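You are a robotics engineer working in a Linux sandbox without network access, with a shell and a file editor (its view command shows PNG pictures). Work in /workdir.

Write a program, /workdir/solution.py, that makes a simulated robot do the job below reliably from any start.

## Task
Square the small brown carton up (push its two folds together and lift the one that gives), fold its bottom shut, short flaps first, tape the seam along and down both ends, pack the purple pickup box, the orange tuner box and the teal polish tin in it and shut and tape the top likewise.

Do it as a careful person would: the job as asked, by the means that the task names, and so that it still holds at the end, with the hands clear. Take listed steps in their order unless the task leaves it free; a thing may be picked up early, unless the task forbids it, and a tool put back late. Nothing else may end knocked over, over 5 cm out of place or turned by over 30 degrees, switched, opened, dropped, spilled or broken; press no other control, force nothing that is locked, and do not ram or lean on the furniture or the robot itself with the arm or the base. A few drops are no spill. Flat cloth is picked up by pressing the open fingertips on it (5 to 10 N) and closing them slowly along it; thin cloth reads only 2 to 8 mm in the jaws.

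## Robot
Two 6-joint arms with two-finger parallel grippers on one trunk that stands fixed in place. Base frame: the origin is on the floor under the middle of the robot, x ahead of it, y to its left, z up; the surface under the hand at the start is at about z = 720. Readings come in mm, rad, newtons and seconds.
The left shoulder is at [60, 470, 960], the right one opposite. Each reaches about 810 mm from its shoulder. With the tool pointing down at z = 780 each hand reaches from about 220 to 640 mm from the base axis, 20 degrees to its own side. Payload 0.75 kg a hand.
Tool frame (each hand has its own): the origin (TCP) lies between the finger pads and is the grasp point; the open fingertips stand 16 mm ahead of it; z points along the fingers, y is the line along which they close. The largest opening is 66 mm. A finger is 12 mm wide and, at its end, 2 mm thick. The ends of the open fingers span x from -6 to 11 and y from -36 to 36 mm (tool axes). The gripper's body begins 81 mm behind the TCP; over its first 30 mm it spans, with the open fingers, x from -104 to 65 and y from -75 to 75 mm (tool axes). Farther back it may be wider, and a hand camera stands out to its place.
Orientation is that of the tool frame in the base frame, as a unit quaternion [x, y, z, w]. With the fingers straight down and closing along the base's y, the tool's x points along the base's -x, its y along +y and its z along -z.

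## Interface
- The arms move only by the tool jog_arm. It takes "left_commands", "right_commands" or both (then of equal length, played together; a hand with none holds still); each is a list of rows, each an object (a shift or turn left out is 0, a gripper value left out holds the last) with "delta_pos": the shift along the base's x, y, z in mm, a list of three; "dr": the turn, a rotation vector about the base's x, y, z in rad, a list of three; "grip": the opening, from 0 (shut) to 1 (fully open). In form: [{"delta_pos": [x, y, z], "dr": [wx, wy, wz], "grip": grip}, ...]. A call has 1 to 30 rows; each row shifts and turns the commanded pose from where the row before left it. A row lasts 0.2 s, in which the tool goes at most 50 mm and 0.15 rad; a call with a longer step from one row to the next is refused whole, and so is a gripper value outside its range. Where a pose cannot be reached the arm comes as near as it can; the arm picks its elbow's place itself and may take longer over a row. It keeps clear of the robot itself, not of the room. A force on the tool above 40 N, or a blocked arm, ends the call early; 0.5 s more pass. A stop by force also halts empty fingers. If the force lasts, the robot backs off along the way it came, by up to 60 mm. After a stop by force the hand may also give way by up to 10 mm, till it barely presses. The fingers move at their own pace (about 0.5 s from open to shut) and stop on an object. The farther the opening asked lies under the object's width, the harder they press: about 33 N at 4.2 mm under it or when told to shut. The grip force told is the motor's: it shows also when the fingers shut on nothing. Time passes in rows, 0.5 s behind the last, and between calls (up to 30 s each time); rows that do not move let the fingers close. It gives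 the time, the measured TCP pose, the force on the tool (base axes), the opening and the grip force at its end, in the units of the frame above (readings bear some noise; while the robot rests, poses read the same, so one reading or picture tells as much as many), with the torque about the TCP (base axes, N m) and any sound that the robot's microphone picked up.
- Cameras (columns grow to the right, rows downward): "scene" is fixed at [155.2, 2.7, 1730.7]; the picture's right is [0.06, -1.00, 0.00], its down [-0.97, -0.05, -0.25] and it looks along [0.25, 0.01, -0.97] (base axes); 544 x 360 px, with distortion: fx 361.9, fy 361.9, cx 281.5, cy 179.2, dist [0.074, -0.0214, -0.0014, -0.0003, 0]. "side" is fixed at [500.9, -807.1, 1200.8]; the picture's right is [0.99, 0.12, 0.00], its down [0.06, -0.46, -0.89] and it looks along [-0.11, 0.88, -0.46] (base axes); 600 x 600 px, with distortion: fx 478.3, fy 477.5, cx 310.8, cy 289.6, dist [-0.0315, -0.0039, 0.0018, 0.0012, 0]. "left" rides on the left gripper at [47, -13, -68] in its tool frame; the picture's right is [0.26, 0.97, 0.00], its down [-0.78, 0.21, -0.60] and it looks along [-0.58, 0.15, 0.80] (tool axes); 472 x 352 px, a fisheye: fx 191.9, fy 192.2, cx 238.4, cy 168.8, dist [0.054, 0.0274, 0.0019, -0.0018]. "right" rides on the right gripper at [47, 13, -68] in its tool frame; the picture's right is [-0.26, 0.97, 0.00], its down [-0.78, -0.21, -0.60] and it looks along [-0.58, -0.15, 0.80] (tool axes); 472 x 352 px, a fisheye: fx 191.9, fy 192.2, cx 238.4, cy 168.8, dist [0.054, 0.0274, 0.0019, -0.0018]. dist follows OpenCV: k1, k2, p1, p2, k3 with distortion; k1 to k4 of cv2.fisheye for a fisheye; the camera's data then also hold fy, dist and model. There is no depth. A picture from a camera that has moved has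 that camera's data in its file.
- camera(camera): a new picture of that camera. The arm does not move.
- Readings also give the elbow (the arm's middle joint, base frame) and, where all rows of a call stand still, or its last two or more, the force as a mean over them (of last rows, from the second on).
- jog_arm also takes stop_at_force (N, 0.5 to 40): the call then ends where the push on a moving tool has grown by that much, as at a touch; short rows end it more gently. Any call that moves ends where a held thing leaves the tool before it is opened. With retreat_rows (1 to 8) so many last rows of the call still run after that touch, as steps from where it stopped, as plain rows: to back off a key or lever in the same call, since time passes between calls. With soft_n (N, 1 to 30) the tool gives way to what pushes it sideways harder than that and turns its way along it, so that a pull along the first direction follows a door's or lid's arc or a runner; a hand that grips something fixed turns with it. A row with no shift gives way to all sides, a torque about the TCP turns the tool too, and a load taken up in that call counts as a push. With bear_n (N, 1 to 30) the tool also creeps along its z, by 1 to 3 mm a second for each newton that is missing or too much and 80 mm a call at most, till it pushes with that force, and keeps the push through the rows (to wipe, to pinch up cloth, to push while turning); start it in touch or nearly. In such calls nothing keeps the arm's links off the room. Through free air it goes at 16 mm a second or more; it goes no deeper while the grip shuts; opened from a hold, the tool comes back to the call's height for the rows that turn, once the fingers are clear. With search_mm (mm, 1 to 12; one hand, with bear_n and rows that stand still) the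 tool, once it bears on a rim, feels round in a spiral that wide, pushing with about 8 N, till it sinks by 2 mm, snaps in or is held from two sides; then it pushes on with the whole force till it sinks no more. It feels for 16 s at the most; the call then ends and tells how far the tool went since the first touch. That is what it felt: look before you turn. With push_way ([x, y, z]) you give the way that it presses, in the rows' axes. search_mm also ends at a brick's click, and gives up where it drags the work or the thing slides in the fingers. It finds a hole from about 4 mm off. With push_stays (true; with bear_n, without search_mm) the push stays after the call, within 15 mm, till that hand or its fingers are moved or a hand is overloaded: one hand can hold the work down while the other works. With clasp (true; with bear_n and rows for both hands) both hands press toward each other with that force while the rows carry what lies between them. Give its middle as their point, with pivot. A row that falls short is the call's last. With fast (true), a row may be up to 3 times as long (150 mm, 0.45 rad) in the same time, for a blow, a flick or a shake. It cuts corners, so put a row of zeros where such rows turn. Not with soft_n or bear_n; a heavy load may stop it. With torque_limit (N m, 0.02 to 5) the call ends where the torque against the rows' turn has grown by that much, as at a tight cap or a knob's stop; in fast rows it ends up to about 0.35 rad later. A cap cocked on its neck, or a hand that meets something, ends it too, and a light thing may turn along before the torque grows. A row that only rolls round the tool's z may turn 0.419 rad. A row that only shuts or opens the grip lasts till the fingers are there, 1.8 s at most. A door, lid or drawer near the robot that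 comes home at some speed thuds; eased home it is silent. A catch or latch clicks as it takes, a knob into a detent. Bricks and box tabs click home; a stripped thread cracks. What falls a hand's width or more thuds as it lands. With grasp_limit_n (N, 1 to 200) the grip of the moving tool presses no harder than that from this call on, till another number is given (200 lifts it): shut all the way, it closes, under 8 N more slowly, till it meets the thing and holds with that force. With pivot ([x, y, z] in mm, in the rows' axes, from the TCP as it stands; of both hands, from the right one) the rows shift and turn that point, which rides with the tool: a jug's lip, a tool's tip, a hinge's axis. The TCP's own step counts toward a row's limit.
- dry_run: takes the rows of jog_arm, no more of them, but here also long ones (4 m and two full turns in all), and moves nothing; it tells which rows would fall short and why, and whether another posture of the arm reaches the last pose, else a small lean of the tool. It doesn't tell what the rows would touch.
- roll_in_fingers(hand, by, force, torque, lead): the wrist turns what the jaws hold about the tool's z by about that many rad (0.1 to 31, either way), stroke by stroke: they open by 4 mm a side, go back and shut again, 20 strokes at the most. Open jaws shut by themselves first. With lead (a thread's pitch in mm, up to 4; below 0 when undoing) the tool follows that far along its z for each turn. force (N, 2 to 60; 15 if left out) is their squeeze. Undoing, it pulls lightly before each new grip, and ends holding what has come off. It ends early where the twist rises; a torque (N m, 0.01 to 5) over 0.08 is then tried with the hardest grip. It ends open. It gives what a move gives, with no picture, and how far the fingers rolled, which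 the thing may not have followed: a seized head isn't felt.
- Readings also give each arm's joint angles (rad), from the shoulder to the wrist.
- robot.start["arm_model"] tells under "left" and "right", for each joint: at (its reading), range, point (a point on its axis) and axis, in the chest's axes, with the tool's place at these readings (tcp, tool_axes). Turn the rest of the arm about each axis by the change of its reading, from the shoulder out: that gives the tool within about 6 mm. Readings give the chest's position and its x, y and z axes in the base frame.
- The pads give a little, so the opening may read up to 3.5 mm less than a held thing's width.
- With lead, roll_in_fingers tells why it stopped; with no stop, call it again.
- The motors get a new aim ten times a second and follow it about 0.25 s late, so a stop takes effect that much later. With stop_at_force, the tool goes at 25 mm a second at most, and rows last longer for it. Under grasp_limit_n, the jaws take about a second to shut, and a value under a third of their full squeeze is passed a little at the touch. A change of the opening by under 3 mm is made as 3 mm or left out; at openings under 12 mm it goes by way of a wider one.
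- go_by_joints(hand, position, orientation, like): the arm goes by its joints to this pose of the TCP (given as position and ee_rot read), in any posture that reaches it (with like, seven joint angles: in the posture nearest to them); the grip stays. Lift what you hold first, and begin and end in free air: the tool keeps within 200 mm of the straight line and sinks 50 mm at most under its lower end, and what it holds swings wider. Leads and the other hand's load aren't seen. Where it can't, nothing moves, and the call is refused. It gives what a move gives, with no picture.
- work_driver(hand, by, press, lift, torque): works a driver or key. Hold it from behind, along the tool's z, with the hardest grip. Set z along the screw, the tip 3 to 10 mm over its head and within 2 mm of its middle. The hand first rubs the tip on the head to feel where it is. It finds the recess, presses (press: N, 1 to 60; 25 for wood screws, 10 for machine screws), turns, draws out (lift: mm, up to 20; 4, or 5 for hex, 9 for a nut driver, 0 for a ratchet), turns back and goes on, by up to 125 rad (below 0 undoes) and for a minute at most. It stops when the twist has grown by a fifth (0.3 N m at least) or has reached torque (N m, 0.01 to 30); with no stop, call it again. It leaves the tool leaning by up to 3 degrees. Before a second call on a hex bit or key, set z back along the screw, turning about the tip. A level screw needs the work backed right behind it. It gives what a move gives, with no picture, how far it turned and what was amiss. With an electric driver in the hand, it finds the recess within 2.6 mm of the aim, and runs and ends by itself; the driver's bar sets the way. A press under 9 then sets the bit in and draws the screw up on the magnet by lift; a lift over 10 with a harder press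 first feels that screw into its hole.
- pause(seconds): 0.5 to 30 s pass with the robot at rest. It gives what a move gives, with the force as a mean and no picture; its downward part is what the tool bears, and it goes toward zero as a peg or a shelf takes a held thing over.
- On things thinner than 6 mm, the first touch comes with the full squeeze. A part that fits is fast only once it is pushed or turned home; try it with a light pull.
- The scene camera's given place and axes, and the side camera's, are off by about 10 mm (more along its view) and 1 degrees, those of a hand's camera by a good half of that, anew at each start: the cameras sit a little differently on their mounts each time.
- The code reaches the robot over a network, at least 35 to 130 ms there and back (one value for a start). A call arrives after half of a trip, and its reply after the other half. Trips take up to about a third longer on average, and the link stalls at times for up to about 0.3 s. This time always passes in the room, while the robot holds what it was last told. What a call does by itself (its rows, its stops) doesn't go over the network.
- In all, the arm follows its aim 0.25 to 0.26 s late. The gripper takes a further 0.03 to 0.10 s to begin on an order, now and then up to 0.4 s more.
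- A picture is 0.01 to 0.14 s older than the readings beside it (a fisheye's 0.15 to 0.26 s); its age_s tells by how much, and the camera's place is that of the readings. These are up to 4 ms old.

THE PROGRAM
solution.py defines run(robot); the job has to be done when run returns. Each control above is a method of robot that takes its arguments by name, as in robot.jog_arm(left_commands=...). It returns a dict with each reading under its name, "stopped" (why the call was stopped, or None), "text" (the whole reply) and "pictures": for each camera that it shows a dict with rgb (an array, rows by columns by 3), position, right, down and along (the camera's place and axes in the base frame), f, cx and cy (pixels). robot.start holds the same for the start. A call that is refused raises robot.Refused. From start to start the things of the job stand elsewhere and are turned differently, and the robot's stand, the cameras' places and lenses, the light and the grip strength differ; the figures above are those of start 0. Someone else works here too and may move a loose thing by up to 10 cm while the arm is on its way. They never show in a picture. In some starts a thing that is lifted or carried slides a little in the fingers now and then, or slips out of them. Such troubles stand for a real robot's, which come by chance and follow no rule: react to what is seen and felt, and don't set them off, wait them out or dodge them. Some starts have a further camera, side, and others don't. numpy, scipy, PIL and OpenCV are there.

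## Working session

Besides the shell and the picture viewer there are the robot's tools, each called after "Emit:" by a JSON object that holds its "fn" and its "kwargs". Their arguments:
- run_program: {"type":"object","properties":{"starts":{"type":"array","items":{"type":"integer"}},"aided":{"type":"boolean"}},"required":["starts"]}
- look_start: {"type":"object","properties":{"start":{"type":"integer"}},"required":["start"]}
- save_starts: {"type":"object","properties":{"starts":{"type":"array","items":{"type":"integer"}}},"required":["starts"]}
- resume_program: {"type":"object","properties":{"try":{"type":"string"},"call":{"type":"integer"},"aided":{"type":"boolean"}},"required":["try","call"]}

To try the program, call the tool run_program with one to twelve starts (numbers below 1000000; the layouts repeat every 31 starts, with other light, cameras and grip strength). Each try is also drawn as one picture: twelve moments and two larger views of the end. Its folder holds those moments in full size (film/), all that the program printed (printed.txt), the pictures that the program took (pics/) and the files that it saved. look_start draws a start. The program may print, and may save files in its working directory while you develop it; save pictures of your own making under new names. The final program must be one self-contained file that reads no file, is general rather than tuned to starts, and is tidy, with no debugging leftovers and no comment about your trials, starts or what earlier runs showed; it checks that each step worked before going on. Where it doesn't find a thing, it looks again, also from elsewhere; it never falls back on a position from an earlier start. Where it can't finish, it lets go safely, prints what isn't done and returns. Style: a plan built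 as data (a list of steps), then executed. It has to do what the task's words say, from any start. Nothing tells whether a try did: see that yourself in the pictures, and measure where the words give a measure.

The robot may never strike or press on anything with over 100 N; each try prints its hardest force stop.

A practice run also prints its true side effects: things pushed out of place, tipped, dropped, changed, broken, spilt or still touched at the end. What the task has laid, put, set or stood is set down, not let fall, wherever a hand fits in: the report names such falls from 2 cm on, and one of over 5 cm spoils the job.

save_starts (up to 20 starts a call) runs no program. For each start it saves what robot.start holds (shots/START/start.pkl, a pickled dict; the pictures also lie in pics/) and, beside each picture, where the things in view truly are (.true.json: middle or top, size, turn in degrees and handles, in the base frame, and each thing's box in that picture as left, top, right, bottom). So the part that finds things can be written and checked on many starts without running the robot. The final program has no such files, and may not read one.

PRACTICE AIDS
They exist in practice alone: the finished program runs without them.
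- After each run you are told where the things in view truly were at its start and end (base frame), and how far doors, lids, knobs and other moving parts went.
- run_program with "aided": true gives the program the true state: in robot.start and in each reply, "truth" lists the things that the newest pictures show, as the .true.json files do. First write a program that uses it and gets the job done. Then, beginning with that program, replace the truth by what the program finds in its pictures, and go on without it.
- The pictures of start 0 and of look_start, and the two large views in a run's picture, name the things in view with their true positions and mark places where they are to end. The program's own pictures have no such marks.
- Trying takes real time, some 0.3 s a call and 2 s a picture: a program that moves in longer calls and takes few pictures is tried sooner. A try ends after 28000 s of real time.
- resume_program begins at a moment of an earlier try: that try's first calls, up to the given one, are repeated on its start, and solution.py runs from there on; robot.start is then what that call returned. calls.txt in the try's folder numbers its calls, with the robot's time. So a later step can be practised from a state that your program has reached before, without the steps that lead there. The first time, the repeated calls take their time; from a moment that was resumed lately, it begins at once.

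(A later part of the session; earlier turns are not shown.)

```bash
cd /workdir; cat tools/env2.py tools/env3.py; cat /tmp/a.py
```

```text
import glob as _g, json, pickle, os, sys, time
for _f in sorted(_g.glob('/workdir/src/[a-y]_*.py')): exec(compile(open(_f).read(), _f, 'exec'), globals())
np.set_printoptions(precision=1, suppress=True, linewidth=200)
def start(s): return pickle.load(open(f'/workdir/shots/{s}/start.pkl', 'rb'))
def truth0(s):
    t = {}
    for c in ['scene', 'side', 'left', 'right']:
        for th in json.load(open(f'/workdir/shots/{s}/pics/000_{c}.true.json'))['things']: t[th['name'].replace('small brown ', '')] = th
    return t
def draw(view, cam, outline, scale=2, im=None, colour=(0, 255, 255)):
    if im is None: im = cv2.resize(view.rgb, None, fx=scale, fy=scale, interpolation=cv2.INTER_CUBIC)
    _, _, px, n = outline.pieces(view, cam, 5)
    for p in (px + 0.5) * scale - 0.5: cv2.circle(im, (int(p[0] * 16), int(p[1] * 16)), 14, colour, -1, cv2.LINE_AA, 4)
    return im
def sheet(ims, cols, path='/workdir/view/m.png'):
    h = max(i.shape[0] for i in ims); w = max(i.shape[1] for i in ims); o = np.zeros((h * -(-len(ims) // cols), w * cols, 3), np.uint8)
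    for k, i in enumerate(ims): o[k // cols * h:k // cols * h + i.shape[0], k % cols * w:k % cols * w + i.shape[1]] = i
    cv2.imwrite(path, o[..., ::-1])
def label(im, t): im = np.ascontiguousarray(im); cv2.putText(im, str(t), (3, 13), 0, 0.45, (255, 255, 0)); return im
NAMES = {'carton': 'carton', 'board': 'order board', 'purple box': 'purple pickup box', 'orange box': 'orange tuner box', 'tin': 'teal polish tin', 'gun': 'red tape gun'}
def true_carton(T, shear=90, still=False):
    T = {k[7:]: t for k, t in T.items() if k.startswith('carton ') and 'pivot' in t}
    n = max(t.get('n', 0) for t in T.values()); T = {k: t for k, t in T.items() if t.get('n', 0) == n or still}
    th = [180 - t['now'] if k == 'back wall' else t['now'] for k, t in T.items() if k.endswith('wall')]
    m = Carton(vec(0, 0, 0), np.eye(3), th[0] if th else shear, np.zeros((2, 4))); A, B = [], []; g = m.slant; o = np.cross(g, Z)
    for k, t in T.items():
        w = k.split()
        if w[1] == 'wall': p, ax = m.at(*{'right': (1, -1), 'back': (1, 1), 'left': (-1, 1)}[w[0]]), Z
        else:
            e = 1 if w[1] == 'bottom' else -1; m.bends[(e + 1) // 2, ['front', 'right', 'back', 'left'].index(w[0])] = t['now']
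            p, ax = {'front': (m.at(0, -1, e * 50.5) - Y * 1.7, -X), 'back': (m.at(0, 1, e * 50.5) + Y * 1.7, X), 'right': (m.at(1, 0, e * 47) + o * 1.7, -g), 'left': (m.at(-1, 0, e * 47) - o * 1.7, g)}[w[0]]; ax = ax * e
        A += [p - ax * 30, p + ax * 30]; B += [vec(*t['pivot']) - vec(*t['axis']) * 30, vec(*t['pivot']) + vec(*t['axis']) * 30]
    A, B = np.array(A), np.array(B); R = Rotation.align_vectors(B - B.mean(0), A - A.mean(0))[0].as_matrix()
    return Carton(B.mean(0) - R @ A.mean(0), R, m.shear, m.bends)
def true_things(t):
    out = {'carton': true_carton(t, still=True)}
    for k, o in {**goods(), 'board': Block(vec(0, 0, TABLE + 4.5), np.eye(3), vec(150, 290, 9), 'any'), 'gun': Gun(vec(0, 0, TABLE + 29), np.eye(3))}.items():
        if NAMES[k] in t: out[k] = o.placed(vec(*t[NAMES[k]]['centre']), t[NAMES[k]]['yaw'])
    return out
import io
class _U(pickle.Unpickler):
    def persistent_load(s, i): return None if i == 'robot' else globals()[i]
def loads(b): return _U(io.BytesIO(b)).load()
def shot(f, H=None, errors=None):
    p, t, h = pickle.load(open(f, 'rb')); h = loads(h); name = f[:-4].split('_')[-1]
    if H:
        for a, b in zip(H, h): a.joints, a.gap = b.joints - b.zero_error + a.zero_error, b.gap
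    return view_of(p, name, H or h, (errors or {}).get(name, np.zeros(6))), t
SURVEYS = sorted(_g.glob('/workdir/runs/06[12]_*'))
def last_truth(d): return pickle.load(open(sorted(_g.glob(d + '/s*.pkl'))[-1], 'rb'))[1]
exec(open('/workdir/tools/t_lay.py').read().split("if __name__")[0])
L = pickle.load(open('/workdir/view/layouts.pkl', 'rb')); S = pickle.load(open('/workdir/view/surveys.pkl', 'rb'))
def job_for(s):
    class Rb: pass
    r = Rb(); r.start = start(s); job = Job(r); job.things, job.leaflet = dict(L[s][0]), L[s][1]
    for d in SURVEYS:
        if d.endswith('start%d' % s): job.things = true_things(last_truth(d))
    if 'gun' not in job.things: job.things['gun'] = Gun(vec(0, 0, TABLE + 29), np.eye(3)).placed(vec(420, -490, 0), 0)
    return job

def why(h, P, job, *but):
    st = in_step({h: P}, 200, 50)[h]; q, room = max((h.track(st, f) for f in (0, 1)), key=lambda r: r[1]); cl = h.clearance(q, job.obstacles('carton', *but), max(p.gap or 0 for p in P))
    k = int(np.argmax([norm(p.force) for p in st]))
    return 'room%.2f cl%d@%d/%d str%d jump%.2f q5[%d %d]' % (room, cl.min(), cl.argmin(), len(cl), norm(h.pose(q[k] + h.give(q[k], st[k])).p - h.pose(q[k]).p), np.abs(np.diff(q, axis=0)).max(), *np.degrees([q[:, 4].min(), q[:, 4].max()]))
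exec(open('/workdir/tools/env3.py').read())
job = job_for(0); job.things={'carton':job.carton}; job.leaflet=[]
L,R=job.hands
def gun_axes(travel, lean):
    u, w = -(Z*cosd(lean) + travel*sind(lean)), Z*sind(lean) - travel*cosd(lean)
    return np.column_stack([u, w, np.cross(u, w)])
def held_gun(b):
    G=np.column_stack([vec(cosd(b),0,sind(b)),-Y,vec(sind(b),0,-cosd(b))]); return Gun(-G@Gun.GRIP,G)
def rolling(carton, held, along, height, lean, press=(0,0)):
    travel = -carton.axes[:,0]
    return Pose.touching(carton.middle + Z*(LONG_HINGE + CARD/2 + height) + travel*along, gun_axes(travel, lean) @ held.axes.T, held.point(*Gun.ROLLER), 20, travel*press[0] - Z*press[1])
def tape(c,b):
    P=[rolling(c,held_gun(b),*a) for a in ((-160,20,-10),(-140,-55,-15),(-119,-55,-15,(7,0)),(-116,8,-8),(0,11,0),(55,11,5),(92,11,50),(125,2,52),(119,-60,52,(-8,0)),(119,-60,30),(160,-50,25),(170,40,25))]
    q,room=R.track(in_step({R:P},200,50)[R],False); q2,room2=R.track(in_step({R:P},200,50)[R],True)
    return '%5.2f%s'%(max(room,room2),'f' if room2>room else ' ')+'%3d'%R.clearance(q if room>room2 else q2,[],20).min()
def best(moves,h,c): return min(job.effort({h:moves(c,h,s)},'carton') for s in STANCES)
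print('x y yaw | A l r | B+ l r | B- l r | C+ l r| tape b=10,35,55')
for end in (BOTTOM,TOP):
 for x,y in ((350,-130),(385,-100),(385,-140),(420,-120),(400,-170)):
  for yaw in (-45,-58):
    c=standing_carton(x,y,yaw,end); o=[]
    for m,HANDED in ((short_push,1),(forking,1),(forking,-1),(long_push,1)): o.append('%4.1f %4.1f |'%(min(99,best(m,L,c)),min(99,best(m,R,c))))
    print(end,x,y,yaw,'|',*o,*[tape(c,b) for b in (10,35,55)])
```

```bash
cd /workdir && ls dev; cat dev/steps.py
```

```text
aid.py
cam.py
e.py
lib.py
model.py
steps.py
x.py
LOW, HIGH, MID = V(9, 0, 16), V(-4, 0, 16), V(2.5, 0, 16)
def tip(p, R, at=LOW, grip=None): return (p - R @ at, R, grip)
def touch_down(b, h, way=-Z, far=25, force=4):
    return b.go(**{h.name[0].upper(): (h.cp + way * far, None)}, v=2, stop_at_force=force)['stopped']

def slide_flat(b, m, fold, yaw):
    L, R = b.L, b.R; a0 = m.at(-1, -1); a0[2] = TABLE; y0 = azimuth(m.R[:, 0])
    def poses(f, z):
        az = y0 + f * (yaw - y0); a = a0 + (fold - a0) * f + Z * z
        return dict(L=tip(a + heading(az) * 45, aim(az, 30), grip=1), R=tip(a + heading(az) * 270, aim(az + 180, 15), grip=1))
    b.go(**poses(0, 120)); b.go(**poses(0, 28), v=20); b.to(**poses(0, 24), v=5, tol=2.5, tries=2)
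    touch_down(b, R); touch_down(b, L); sh(b, 'on flat')
    p0 = poses(0, 0); off = {k: h.p - p0[k][0] for k, h in (('L', L), ('R', R))}
    path = [poses(f, 0) for f in np.linspace(0, 1, 5)]
    b.go(**{k: [lean(h, p[k][0] + off[k], p[k][1], -Z * 7) for p in path] for k, h in (('L', L), ('R', R))}, v=8, w=0.04); sh(b, 'slid')
    b.go(L=(L.p + Z * 50, None), R=(R.p + Z * 50, None)); sh(b, 'up')

def open_tube(b, m, tilts=(23, 24), push=21):
    L, R = b.L, b.R; d = m.R[:, 0] * V(1, 1, 0); az = azimuth(d); a = m.at(-1, -1); a[2] = TABLE
    RL, RR = aim(az, tilts[0]), aim(az + 180, tilts[1])
    def both(z): return dict(L=tip(a - d * 15 + Z * z, RL, grip=0.6), R=tip(a + d * 365 + Z * z, RR, grip=0.6))
    b.go(**both(50)); b.go(**both(18), v=15); b.to(**both(10), v=5, tol=1.5, tries=2)
    touch_down(b, R); touch_down(b, L); l0, r0 = L.p + RL @ LOW, R.p + Z
    b.go(R=(R.cp + Z * 2, None), L=lean(L, L.p, RL, -Z * 6), v=2); lift = 0
    for k in range(14):
        F = max(R.f @ d, 0)
        if F > push - 2.5: break
        r0 = r0 + d * ((R.p - r0) @ d); lift = np.clip(lift + 0.5 * (r0[2] - R.p[2]), -4, 4)
        b.go(R=lean(R, r0 + Z * lift, RR, -d * min(push, F + 6)), L=lean(L, l0 - RL @ LOW, RL, d * 0.8 * max(F - 2, 0) - Z * 6), v=4); sh(b, 'ramp')
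    r0 = r0 + d * ((R.p - r0) @ d); hinge = r0 + RR @ HIGH - SHORT * (d * cosd(2) + Z * sind(2))
    def span(): return np.linalg.norm(R.p + R.R @ HIGH - L.p - L.R @ HIGH)
    def hands(th, F, top):
        f = np.interp(top, (40, 100), (0, 1)); shift = d * 45 * f; up = max(0, th - 90) * 0.75
        Rl = aim(az, np.interp(top, (40, 75, 125), (tilts[0], 40, 44))); Rr = aim(az + 180, np.interp(th, (45, 90, 125), (tilts[1], 52, 62)))
        left = LONG * (d * (1 - cosd(up)) + Z * sind(up)); p = hinge + SHORT * (d * cosd(th - up) + Z * sind(th - up)); way = unit(p - (hinge - d * LONG + left))
        return (lean(L, l0 + shift + left + Z * min(4, 20 * f) - Rl @ LOW, Rl, way * F * 0.8 - Z * 6 * (top <= 40)), lean(R, p + shift - Rr @ HIGH, Rr, -way * F))
    def sweep(angles, forces, top=0):
        l, r = zip(*[hands(t, F, max(t, top)) for t, F in zip(angles, forces)]); b.go(L=list(l), R=list(r), v=8); sh(b, 'th%d span %.1f' % (angles[-1], span()))
    flat = span(); sweep([8, 14], [push] * 2); sweep([20, 30, 38], [15, 10, 7])
    if span() > flat - 9:
        sweep([30, 20, 10, 2], [5, 7, 7, 5]); b.go(R=(R.p + d * 15 + Z * 4, None), L=(L.p + Z * 4, None), v=8); b.go(R=(R.p + Z * 50, None), L=(L.p + Z * 50, None))
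        return False
    sweep(range(45, 101, 5), [5] * 12)
    sweep(range(105, 121, 5), [5] * 4); sweep([125, 130], [6, 7]); b.snap('side')
    for k in range(3):
        b.call('pause', seconds=15); sweep(range(125, 99, -5), [3] * 6, 130); sweep(range(105, 131, 5), [5] * 6, 130)
    sweep(range(125, 59, -5), np.linspace(3, 0, 14), 130)
    b.go(R=(R.cp + d * 50, None), L=(L.cp + Z * 6 - d * 8, None)); b.go(L=(L.cp + Z * 150 - d * 40, None)); sh(b, 'open')
    return True

def held_by(h, m0, p0, R0):
    """The hand's pose that brings the carton, taken at m0 from (p0, R0), to the middle c and the axes R."""
    return lambda c, R: (c + R @ m0.R.T @ (p0 - m0.c), R @ m0.R.T @ R0)

def stand_up(b, m, spot, yaw):
    h = b.R; e3 = m.R[:, 2]; g = m.g; z = -unit(e3 + g * 0.9); Rg = frame_x(z, unit(e3 - g / 0.9))
    p = m.at(1, -0.1, 47 + FLAP - 25); up = np.column_stack([heading(yaw), heading(yaw + 90), Z]); rv = rotvec(up @ m.R.T); end = V(*spot, TABLE + 121)
    def carry(pose):
        return [pose(m.c + Z * 50, m.R)] + [pose((m.c + (end - m.c) * f) * V(1, 1, 0) + Z * (TABLE + 170), Rot.from_rotvec(rv * f).as_matrix() @ m.R) for f in np.linspace(0, 1, 7)[1:]]
    b.go(R=(h.cp + Z * 70, None)); b.reach(h, [(p - z * 60 + Z * 70, Rg), (p - z * 60, Rg), (p, Rg)] + carry(held_by(h, m, p, Rg)), 0.6)
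    b.go(R=(p - z * 60, Rg)); b.to(R=(p, Rg), v=10, tol=2, tries=2); sh(b, 'at flap', 'r'); print(np.degrees(h.q))
    b.go(R=(None, None, 0)); sh(b, 'pinched', 'r'); b.snap('side')
    pose = held_by(h, m, h.p, h.R); way = carry(pose)
    b.go(R=way[:1], v=15); sh(b, 'lifted', 'r')
    b.go(R=way[1:], v=25, w=0.1); sh(b, 'turned', 'r'); print(np.degrees(h.q))
    b.to(R=pose(end + Z * 15, up), v=8, tol=2, tries=2); sh(b, 'low', 'r')
    b.to(R=pose(end, up), v=4, tol=2, tries=2); sh(b, 'down', 'r')
    b.go(R=(None, None, 0.5)); b.go(R=(h.cp - h.R[:, 2] * 80, None), v=15); sh(b, 'free', 'r')

def swivel(b, m, spot, yaw):
    """Pinch the right short flap from above and bring the standing carton to the spot and heading."""
    h = b.R; up = np.sign(m.R[2, 2]); p = m.at(1, 0, up * (47 + FLAP - 25)); o = np.cross(m.g, Z); Rg = frame(-Z, o * np.sign(o[1]))
    to = turn(Z, yaw - azimuth(m.R[:, 0])) @ m.R; end = V(*spot, m.c[2])
    b.reach(h, [(p + Z * 70, Rg), (p, Rg), held_by(h, m, p, Rg)(end, to)], 0.6); b.to(R=(p, Rg), v=12, tol=2, tries=2)
    b.go(R=(None, None, 0)); pose = held_by(h, m, h.p, h.R); sh(b, 'pinched', 'r')
    b.go(R=[pose(m.c + Z * 14, m.R), pose(end + Z * 14, to)], v=12, w=0.08); b.to(R=pose(end, to), v=4, tol=2, tries=3)
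    b.go(R=(None, None, 0.5)); b.go(R=(h.cp + Z * 80, None), v=15); sh(b, 'swivelled', 'r')

def flap_frames(m, short):
    """Hinge middle and outward way of the two upper flaps of a pair, the left hand's first."""
    up = np.sign(m.R[2, 2])
    if short: out = [(m.at(i, 0, up * 47), unit(np.cross(m.g, m.R[:, 2])) * i) for i in (-1, 1)]
    else: out = [(m.at(0, j, up * 50.5), m.R[:, 1] * j) for j in (-1, 1)]
    return sorted([(H, unit(o * V(1, 1, 0))) for H, o in out], key=lambda f: -f[1][1])
def on_flap(f, phi, rho, tilt, roll=0, grip=0, along=0):
    H, o = f
    return tip(H + rho * (Z * cosd(phi) - o * sind(phi)) + 6 * (o * cosd(phi) + Z * sind(phi)) + np.cross(Z, o) * along, aim(azimuth(-o), tilt, roll), MID, grip)
def best_roll(h, make, rolls=(0, 180)):
    sc = [(min(0.3, posture(h.side, make(r))[0]) + 0.1 * (ease(h.side, [(h.cp, h.cR)] + make(r), h.q) > 0.1), r) for r in rolls]; print('   rolls', h.name, sc)
    return max(sc)[1]
def park(b, h):
    k = h.name[0].upper(); b.go(**{k: (h.cp * V(1, 1, 0) + Z * max(h.cp[2], 1030), None)})
    b.reach(h, [(V(330, 260 * h.side, 1040), aim(-45 * h.side, 15))])
def start_flap(b, h, m, f, to=42):
    H, o = f; Rg = frame(-Z, o * np.sign(o @ h.R[:, 1])); p = H + Z * 52; k = h.name[0].upper()
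    b.go(**{k: (p + Z * 40, Rg, 0.5)}); b.to(**{k: (p, Rg)}, v=12, tol=2, tries=2); b.go(**{k: (None, None, 0)}); sh(b, 'pinched', 'r')
    p0, R0 = h.p, h.R; H = p0 * V(1, 1, 0) + Z * H[2]; ax = np.cross(o, Z)
    def at(phi, F): T = turn(ax, phi); return lean(h, H + T @ (p0 - H), T @ R0, -Z * F, H)
    b.go(**{k: [at(phi, 3) for phi in np.linspace(0, to + 6, 6)]}, w=0.06); sh(b, 'bent', 'r'); b.call('pause', seconds=2)
    b.go(**{k: [at(to - 10, 1), at(to - 20, 0)]}, w=0.06); b.go(**{k: (None, None, 0.6)}); sh(b, 'open', 'r'); b.go(**{k: (h.p - h.R[:, 2] * 80, None)}, v=15); sh(b, 'free', 'r')
def take_gun(b, u=-46, tilt=0):
    h = b.R; c, G = gun_true(b); az = azimuth(G[:, 0]); p = c + G @ V(u, -18, 0); p[2] = 741; b.mem['gun'] = (c, G)
    for d in (0, 3, -3, 6, -6, 9, -9, 12, -12, 15, -15):
        Rg = aim(az + d, tilt, 180); path = [(p + Z * 130, Rg), (p, Rg)]
        if ease(-1, path, ik(-1, *path[0])[0]) > 0.06: break
    print('gun az', az, d, np.degrees(ik(-1, p, Rg)[0]))
    b.reach(h, path, 0.75); b.to(R=(p + Z * 70, Rg), tries=2); b.snap('right', 'side'); b.go(R=(h.cp - Z * 60, None), v=5); b.to(R=(p, Rg), v=10, tol=2, tries=3); b.go(R=(None, None, 0)); b.show('gun', 'r')
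    b.go(R=(h.cp + Z * 50, None), v=10); b.go(R=(h.cp + Z * 150, None)); gun_report(b, 'lifted', X)
def finger(p, R, side, gap, F=None, h=None):
    """The pose that puts the tip of the finger on that side (along the tool's y) at p."""
    at = MID + Y * side * gap / 2
    q = lean(h, p - R @ at, R, F, p) if F is not None else (p - R @ at, R)
    return (*q, gap / 66)
def fork(b, h, corner, along, inward, tag=''):
    """corner: where the hinges of the short and the long flap meet; along, inward: the ways into the carton from there."""
    k = h.name[0].upper(); R0 = aim(azimuth(along), 62); side = np.sign(R0[:, 1] @ inward); ax = np.cross(Z, inward); I = corner + along * 38 + inward * 36
    b.reach(h, [finger(I + Z * 110 - along * 25, R0, side, 66), finger(I, R0, side, 66), finger(I, turn(ax, 80) @ R0, side, 0)], 1)
    b.to(**{k: finger(I + Z * 55 - along * 10, R0, side, 66)}, tries=3); off = h.cp - h.p; sh(b, 'over')
    def at(a, gap, dz, F, ds=0): p = finger(I + Z * dz + inward * ds, turn(ax, a) @ R0, side, gap, -Z * F, h); return (p[0] + off * V(1, 1, 0), p[1], p[2])
    b.go(**{k: at(0, 66, -4, 9)}, v=10); sh(b, 'down'); b.snap('side')
    for a, gap, dz, F, ds in ((20, 62, -2, 9, 0), (35, 52, 0, 9, 4), (50, 40, 3, 8, 8), (65, 24, 6, 6, 10), (78, 8, 9, 4, 12)):
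        b.go(**{k: at(a, gap, dz, F, ds)}, w=0.07); sh(b, 'a%d' % a)
    b.snap('side', 'scene'); b.call('pause', seconds=4)
    b.go(**{k: (h.cp + Z * 6, None, 0.3)}); b.go(**{k: (h.cp - along * 70 + Z * 8, None)}, v=12); sh(b, 'out'); b.go(**{k: (h.cp + Z * 100, None)})
class Taper:
    def __init__(s, b):
        s.b = b; m = true_carton(b); s.T = -m.R[:, 0] * np.sign(-m.R[1, 0]); s.top = m.c + Z * 52.3; s.o, s.G = gun_in_hand(b); s.off = (b.R.cp - b.R.p)
    def pose(s, a, z, lam, F=None):
        Rg = gun_R(s.T, lam) @ s.G.T; p = s.top + s.T * a + Z * z
        return (p - Rg @ s.o, Rg) if F is None else lean(s.b.R, p - Rg @ s.o, Rg, F, p)
    def rep(s, tag=''):
        b = s.b; T = s.T; c, Gw = gun_true(b); r = c + Gw @ ROLLER - true_carton(b).c - Z * 52.3; o1, G1 = gun_in_hand(b)
        print(b.n, tag, 'roller', V(r @ T, r @ np.cross(Z, T), r[2]).round(), 'lean %.0f tilt %.0f yaw %.0f' % (np.degrees(np.arctan2(-Gw[:, 0] @ T, -Gw[2, 0])), np.degrees(Gw[2, 2]), np.degrees(Gw[:, 2] @ T)), 'hand', o1.round(), 'fR', V(b.R.f @ T, b.R.f[2]).round(), 'fL', V(b.L.f @ T, b.L.f[2]).round(), true_carton(b).c.round(), flaps(b))
    def step(s, a, z, lam, F=None, v=5):
        q = s.pose(a, z, lam, F); r = s.b.go(R=(q[0] + s.off, q[1]), v=v, w=0.08); s.rep(); return r
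    def settle(s, a, z, lam):
        s.step(a, z, lam, v=15)
        for k in range(2): s.o, s.G = gun_in_hand(s.b); s.off = s.b.R.cp - s.b.R.p; s.step(a, z, lam)
class Servo(Taper):
    def __init__(s, b):
        Taper.__init__(s, b); s.off = np.zeros(3); s.rot = np.eye(3)
    def step(s, a, z, lam, F=None, v=4, tries=1, gain=0.7, w=0.06):
        b = s.b
        for k in range(tries):
            m = true_carton(b); s.top = m.c + Z * 52.3; s.T = -m.R[:, 0] * np.sign(-m.R[1, 0]) * V(1, 1, 0)
            f = None if F is None else s.T * F[0] + Z * F[1]
            Rg = s.rot @ gun_R(s.T, lam) @ s.G.T; want = s.top + s.T * a + Z * z; p = want + s.off
            q = (p - Rg @ s.o, Rg) if F is None else lean(b.R, p - Rg @ s.o, Rg, f, p)
            r = b.go(R=q, v=v, w=w); c, Gw = gun_true(b); e = want - (c + Gw @ ROLLER)
            if F is not None: e = e - unit(f) * (e @ unit(f))
            s.off = s.off + gain * e; s.rot = Rot.from_rotvec(gain * rotvec(gun_R(s.T, lam) @ Gw.T)).as_matrix() @ s.rot
        s.rep('(%d %d %d %s) off%s' % (a, z, lam, F, V(s.off @ s.T, s.off @ np.cross(Z, s.T), s.off[2]).round())); return r
def turn_over(b, m, spot, az, az1, F=13, h=58):
    L, R = b.L, b.R; spot = V(*spot); Rl = aim(-85, 48)
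    def poses(c, az, z, ph, half, f, rise=0, pitch=10):
        d = heading(az) * cosd(rise) + Z * sind(rise); Rr = turn(d, -ph) @ aim(az + 180, 90 - rise - pitch * cosd(ph) ** 5, 90); o = V(*c, z); pr, pl = o + d * half, o - d * half
        return (*lean(L, pl - Rl @ HIGH + Z * 8, Rl, d * f, pl), 0), (*lean(R, pr - Rr @ MID + d * 25 * abs(d @ Rr[:, 1]), Rr, -d * f, pr), 0.75)
    z0 = TABLE + 173 - h; c0 = m.c[:2]; way = [(c0, az, z0, 0), (c0, az, 880, 0)] + [(spot, az, 905, ph) for ph in range(0, 181, 10)] + [(spot, az1, 830, 180)]
    l, r = poses(*way[0], 135, 0); b.go(L=(L.cp + Z * 100, None), R=(R.cp + Z * 100, None)); b.reach(L, [(l[0] + Z * 120, l[1]), l], 0)
    b.reach(R, [(r[0] + Z * 100, r[1]), r] + [poses(*w, 108, 0)[1] for w in way], 0.75); b.go(L=l, R=r); b.to(L=l, R=r, tries=3); sh(b, 'beside')
    offs = [(k.cp - k.p) for k in (L, R)]
    def run(ws, f, half=108, rise=0, pitch=10, **k):
        l, r = zip(*[poses(*w, half, f, rise, pitch) for w in ws]); b.go(L=[(p + offs[0], Rm, g) for p, Rm, g in l], R=[(p + offs[1], Rm, g) for p, Rm, g in r], **k); sh(b, 'z%d ph%d' % ws[-1][2:])
    run(way[:1], 0, 114, v=5); run(way[:1], F, v=4); run(way[1:3], F, v=12); b.snap('side')
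    for i in range(3, 21, 6): run(way[i:i + 6], F, w=0.12); b.snap('side')
    run(way[21:], F, v=10); run([(spot, az1, TABLE + h + 12, 180)], F, rise=7, v=4); b.snap('side'); run([(spot, az1, TABLE + h + 8, 180)], F, rise=5, pitch=28, v=4); b.snap('side')
    run([(spot, az1, TABLE + h, 180)], F, rise=0, pitch=33, v=4); run([(spot, az1, TABLE + h, 180)], 0, 130, 0, 33, v=6)
    b.go(L=(L.cp + Z * 200, None), R=(R.cp + Z * 200, None)); sh(b, 'clear'); b.snap('side', 'scene')
def item(b, name):
    t = b.truth[name]; return V(*t['centre']), t['yaw'], t['size']
def irep(b, name):
    t = b.truth[name]; print('   ', name, t['centre'], 'yaw', t['yaw'], 'tilt', t['tilt'], t['foot_top_z'], 'n', t['n'])
def relay(b, name, spot, az1, F=12):
    h = b.L; c, yaw, size = item(b, name); p = c + Z * (size[2] / 2 - 8); end = V(*spot, TABLE + size[2] - 8); best = []
    for a in ((yaw, yaw + 180) if size[0] > 60 else (yaw, yaw + 180)):
        for tilt in (0, 10, 20, -10, -20):
            for a1 in (az1, az1 + 180):
                R0, R1 = aim(a, tilt), aim(a1, tilt); path = [(p + Z * 110, R0), (p, R0), (p + Z * 110, R0), (end + Z * 120, R1), (end, R1)]
                best.append((min(0.3, posture(1, path)[0]) - abs(tilt) * 0.002 - abs(wrap(np.radians(a1 - a))) * 0.02, path))
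    s, path = max(best, key=lambda e: e[0]); print('relay', round(s, 2))
    b.reach(h, path, 1); b.to(L=(p + Z * 45, path[0][1]), tries=3); b.go(L=(h.cp - Z * 30, None), v=8); b.to(L=path[1], v=6, tries=2); b.go(L=(None, None, 0), grasp_limit_n=F); b.show('held', 'l')
    b.go(L=path[2:4]); b.to(L=(end + Z * 12, path[4][1]), tries=3); touch_down(b, h, force=3); b.show('down', 'l'); b.go(L=(None, None, 1)); b.go(L=(h.cp + Z * 120, None)); irep(b, name)
    b.go(L=(V(300, 260, 950), None))
def pack(b, name, along, lam, F=200, tilt=20):
    h = b.R; c, yaw, size = item(b, name); m = true_carton(b); box = size[0] > 60; rad = azimuth(c - V(60, -470, 0))
    az = (yaw - rad + 90) % 180 - 90 + rad if box else rad; R0 = aim(az, tilt); p = c + heading(az) * (20 if box else -5) + Z * (size[2] / 2 + 1)
    e1 = heading(azimuth(m.R[:, 0] * np.sign(-m.R[1, 0]))); e2 = np.cross(Z, e1); R1 = turn(e2, -lam * np.sign(along)) @ aim(azimuth(e2), tilt); end = m.c * V(1, 1, 0) + e1 * along + e2 * 26 + Z * 778
    way = [(p + Z * 120, R0), (p, R0), (p * V(1, 1, 0) + Z * 980, R0), (end * V(1, 1, 0) + Z * 980, R1), (end, R1)]
    b.go(R=(h.cp * V(1, 1, 0) + Z * 1000, None)); b.reach(h, [(p + Z * 240, R0)] + way, 1); b.to(R=(p + Z * 40, R0), tries=3); b.go(R=(h.cp - Z * 28, None), v=8); b.to(R=(p, R0), v=6, tries=2); b.go(R=(None, None, 0), grasp_limit_n=F); b.show('held', 'r'); b.snap('right')
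    b.go(R=way[2:4]); irep(b, name); b.to(R=(end + Z * 165, R1), tries=3); b.go(R=(h.cp - Z * 125, None), v=12); b.to(R=(end + Z * 35, R1), tries=2, v=5); sh(b, 'in', 'r'); touch_down(b, h, far=45, force=3); sh(b, 'down', 'r'); irep(b, name); b.snap('side', 'scene')
    b.go(R=(None, None, 1)); b.go(R=(h.cp + Z * 30 - e1 * 10 * np.sign(along), None), v=6); b.go(R=(h.cp + Z * 180, None)); sh(b, 'out', 'r'); irep(b, name)
def close_flaps(b, m, hand=1, F=8):
    L, R = b.L, b.R; G = {}
    def look():
        m = true_carton(b); e1 = heading(azimuth(m.R[:, 0] * np.sign(-m.R[1, 0]))); G.update(e1=e1, n=np.cross(Z, e1), top=m.c + Z * 50.5)
    def pose(h, depth, side_, z, roll=0, gap=0, f=(0, 0, 0), steep=0):
        """depth: in from the end; side_: in from its long flap; z: over the hinges."""
        along, inward = G['e1'] * h.side, -G['n'] * h.side * hand; yaw, tilt = G[h]; R0 = aim(azimuth(along) + yaw, tilt - steep); s = np.sign(R0[:, 1] @ inward)
        Rg = turn(np.cross(Z, inward), roll) @ R0
        p = G['top'] + along * (depth - 105) + inward * (side_ - 70) + Z * z; at = MID + Y * s * gap / 2
        return (*lean(h, p - Rg @ at, Rg, along * f[0] + inward * f[1] - Z * f[2], p), gap / 66)
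    def short(phi, F): return dict(depth=45 * sind(phi) - 5 * cosd(phi), side_=70, z=45 * cosd(phi) + 7 * sind(phi) - 3.5, f=(F * cosd(phi), 0, F * sind(phi)))
    def long_(psi, F, rho=46): return dict(depth=100, side_=rho * sind(psi) - 4 * cosd(psi), z=rho * cosd(psi) + 7 * sind(psi), f=(0, F * cosd(psi), F * sind(psi)), steep=8)
    A0 = [dict(depth=-30, side_=70, z=42)]; A1 = [short(p, f) for p, f in ((0, 4), (15, 6), (30, 5), (50, 4), (70, 4), (90, 4), (100, 4))]
    B0 = [dict(depth=10, side_=70, z=45), dict(depth=-30, side_=60, z=40), dict(depth=-25, side_=34, z=36, gap=66)]
    B1 = [dict(depth=22, side_=34, z=32, gap=66), dict(depth=38, side_=34, z=-4, gap=66, f=(0, 0, F))]
    B2 = [dict(depth=38, side_=s, z=-4, roll=a, gap=g, f=(0, fl, F)) for a, g, s, fl in ((25, 66, 36, 0), (40, 62, 38, 3), (52, 54, 40, 3), (62, 44, 42, 3), (70, 34, 44, 2), (72, 26, 45, 2))]
    B3 = [dict(depth=38, side_=48, z=2, roll=60, gap=60, f=(0, 0, 2)), dict(depth=-25, side_=48, z=12, roll=60, gap=60)]
    C0 = [dict(depth=-30, side_=-5, z=60, steep=8), dict(depth=100, side_=-12, z=60, steep=8)]; C1 = [long_(p, f) for p, f in ((15, 0), (30, 2), (45, 4), (60, 5), (75, 5), (90, 6))]
    look()
    for h in (L, R):
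        def path(v): G[h] = v; return [pose(h, **k) for k in A0 + A1 + B0 + B1 + B2 + B3 + C0 + C1]
        sc = {v: round(min(0.3, posture(h.side, path(v))[0]) - 0.004 * abs(v[0]) - 0.002 * abs(v[1] - 54), 2) for v in [(y, t) for y in (0, -8, 8) for t in (48, 54, 60)]}; print(sc)
        way = path(max(sc, key=sc.get)); b.reach(h, [(way[0][0] + Z * 90, way[0][1])] + way, 0)
    off = {}
    def settle(k):
        b.to(L=pose(L, **k), R=pose(R, **k), tries=3); off.update({h: h.cp - h.p for h in (L, R)})
    def run(ks, tag, gain=0, **o):
        b.go(**{h.name[0].upper(): [(p + off[h], Rg, g) for p, Rg, g in (pose(h, **k) for k in ks)] for h in (L, R)}, **o); sh(b, tag)
        for h in (L, R): off[h] = off[h] + np.clip(gain * (pose(h, **dict(ks[-1], f=(0, 0, 0)))[0] - h.p), -6, 6)
    settle(A0[0]); run(A1[:3], 'short 30', v=5); run(A1[3:], 'short', v=8); b.call('pause', seconds=3); run(B0, 'out', v=15)
    look(); settle(B0[-1]); keep = dict(off); run(B1, 'fork', 0.7, v=8); run(B1[1:], 'fork', 0.5, v=8); b.snap('side')
    for k in B2: run([k], 'roll%d' % k['roll'], 0.5, v=6, w=0.08)
    b.snap('side'); print([(off[h] - keep[h]).round() for h in (L, R)]); off.update(keep)
    b.call('pause', seconds=3); run(B3[:1], 'loose', v=6); run(B3[1:], 'out', v=10); look(); run(C0, 'over'); settle(C0[1]); b.snap('side'); run(C1[:3], 'long', 0.6, v=6); run(C1[3:], 'long', v=6); b.snap('side'); b.call('pause', seconds=4); run(C0[1:2], 'up'); b.snap('side')
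```

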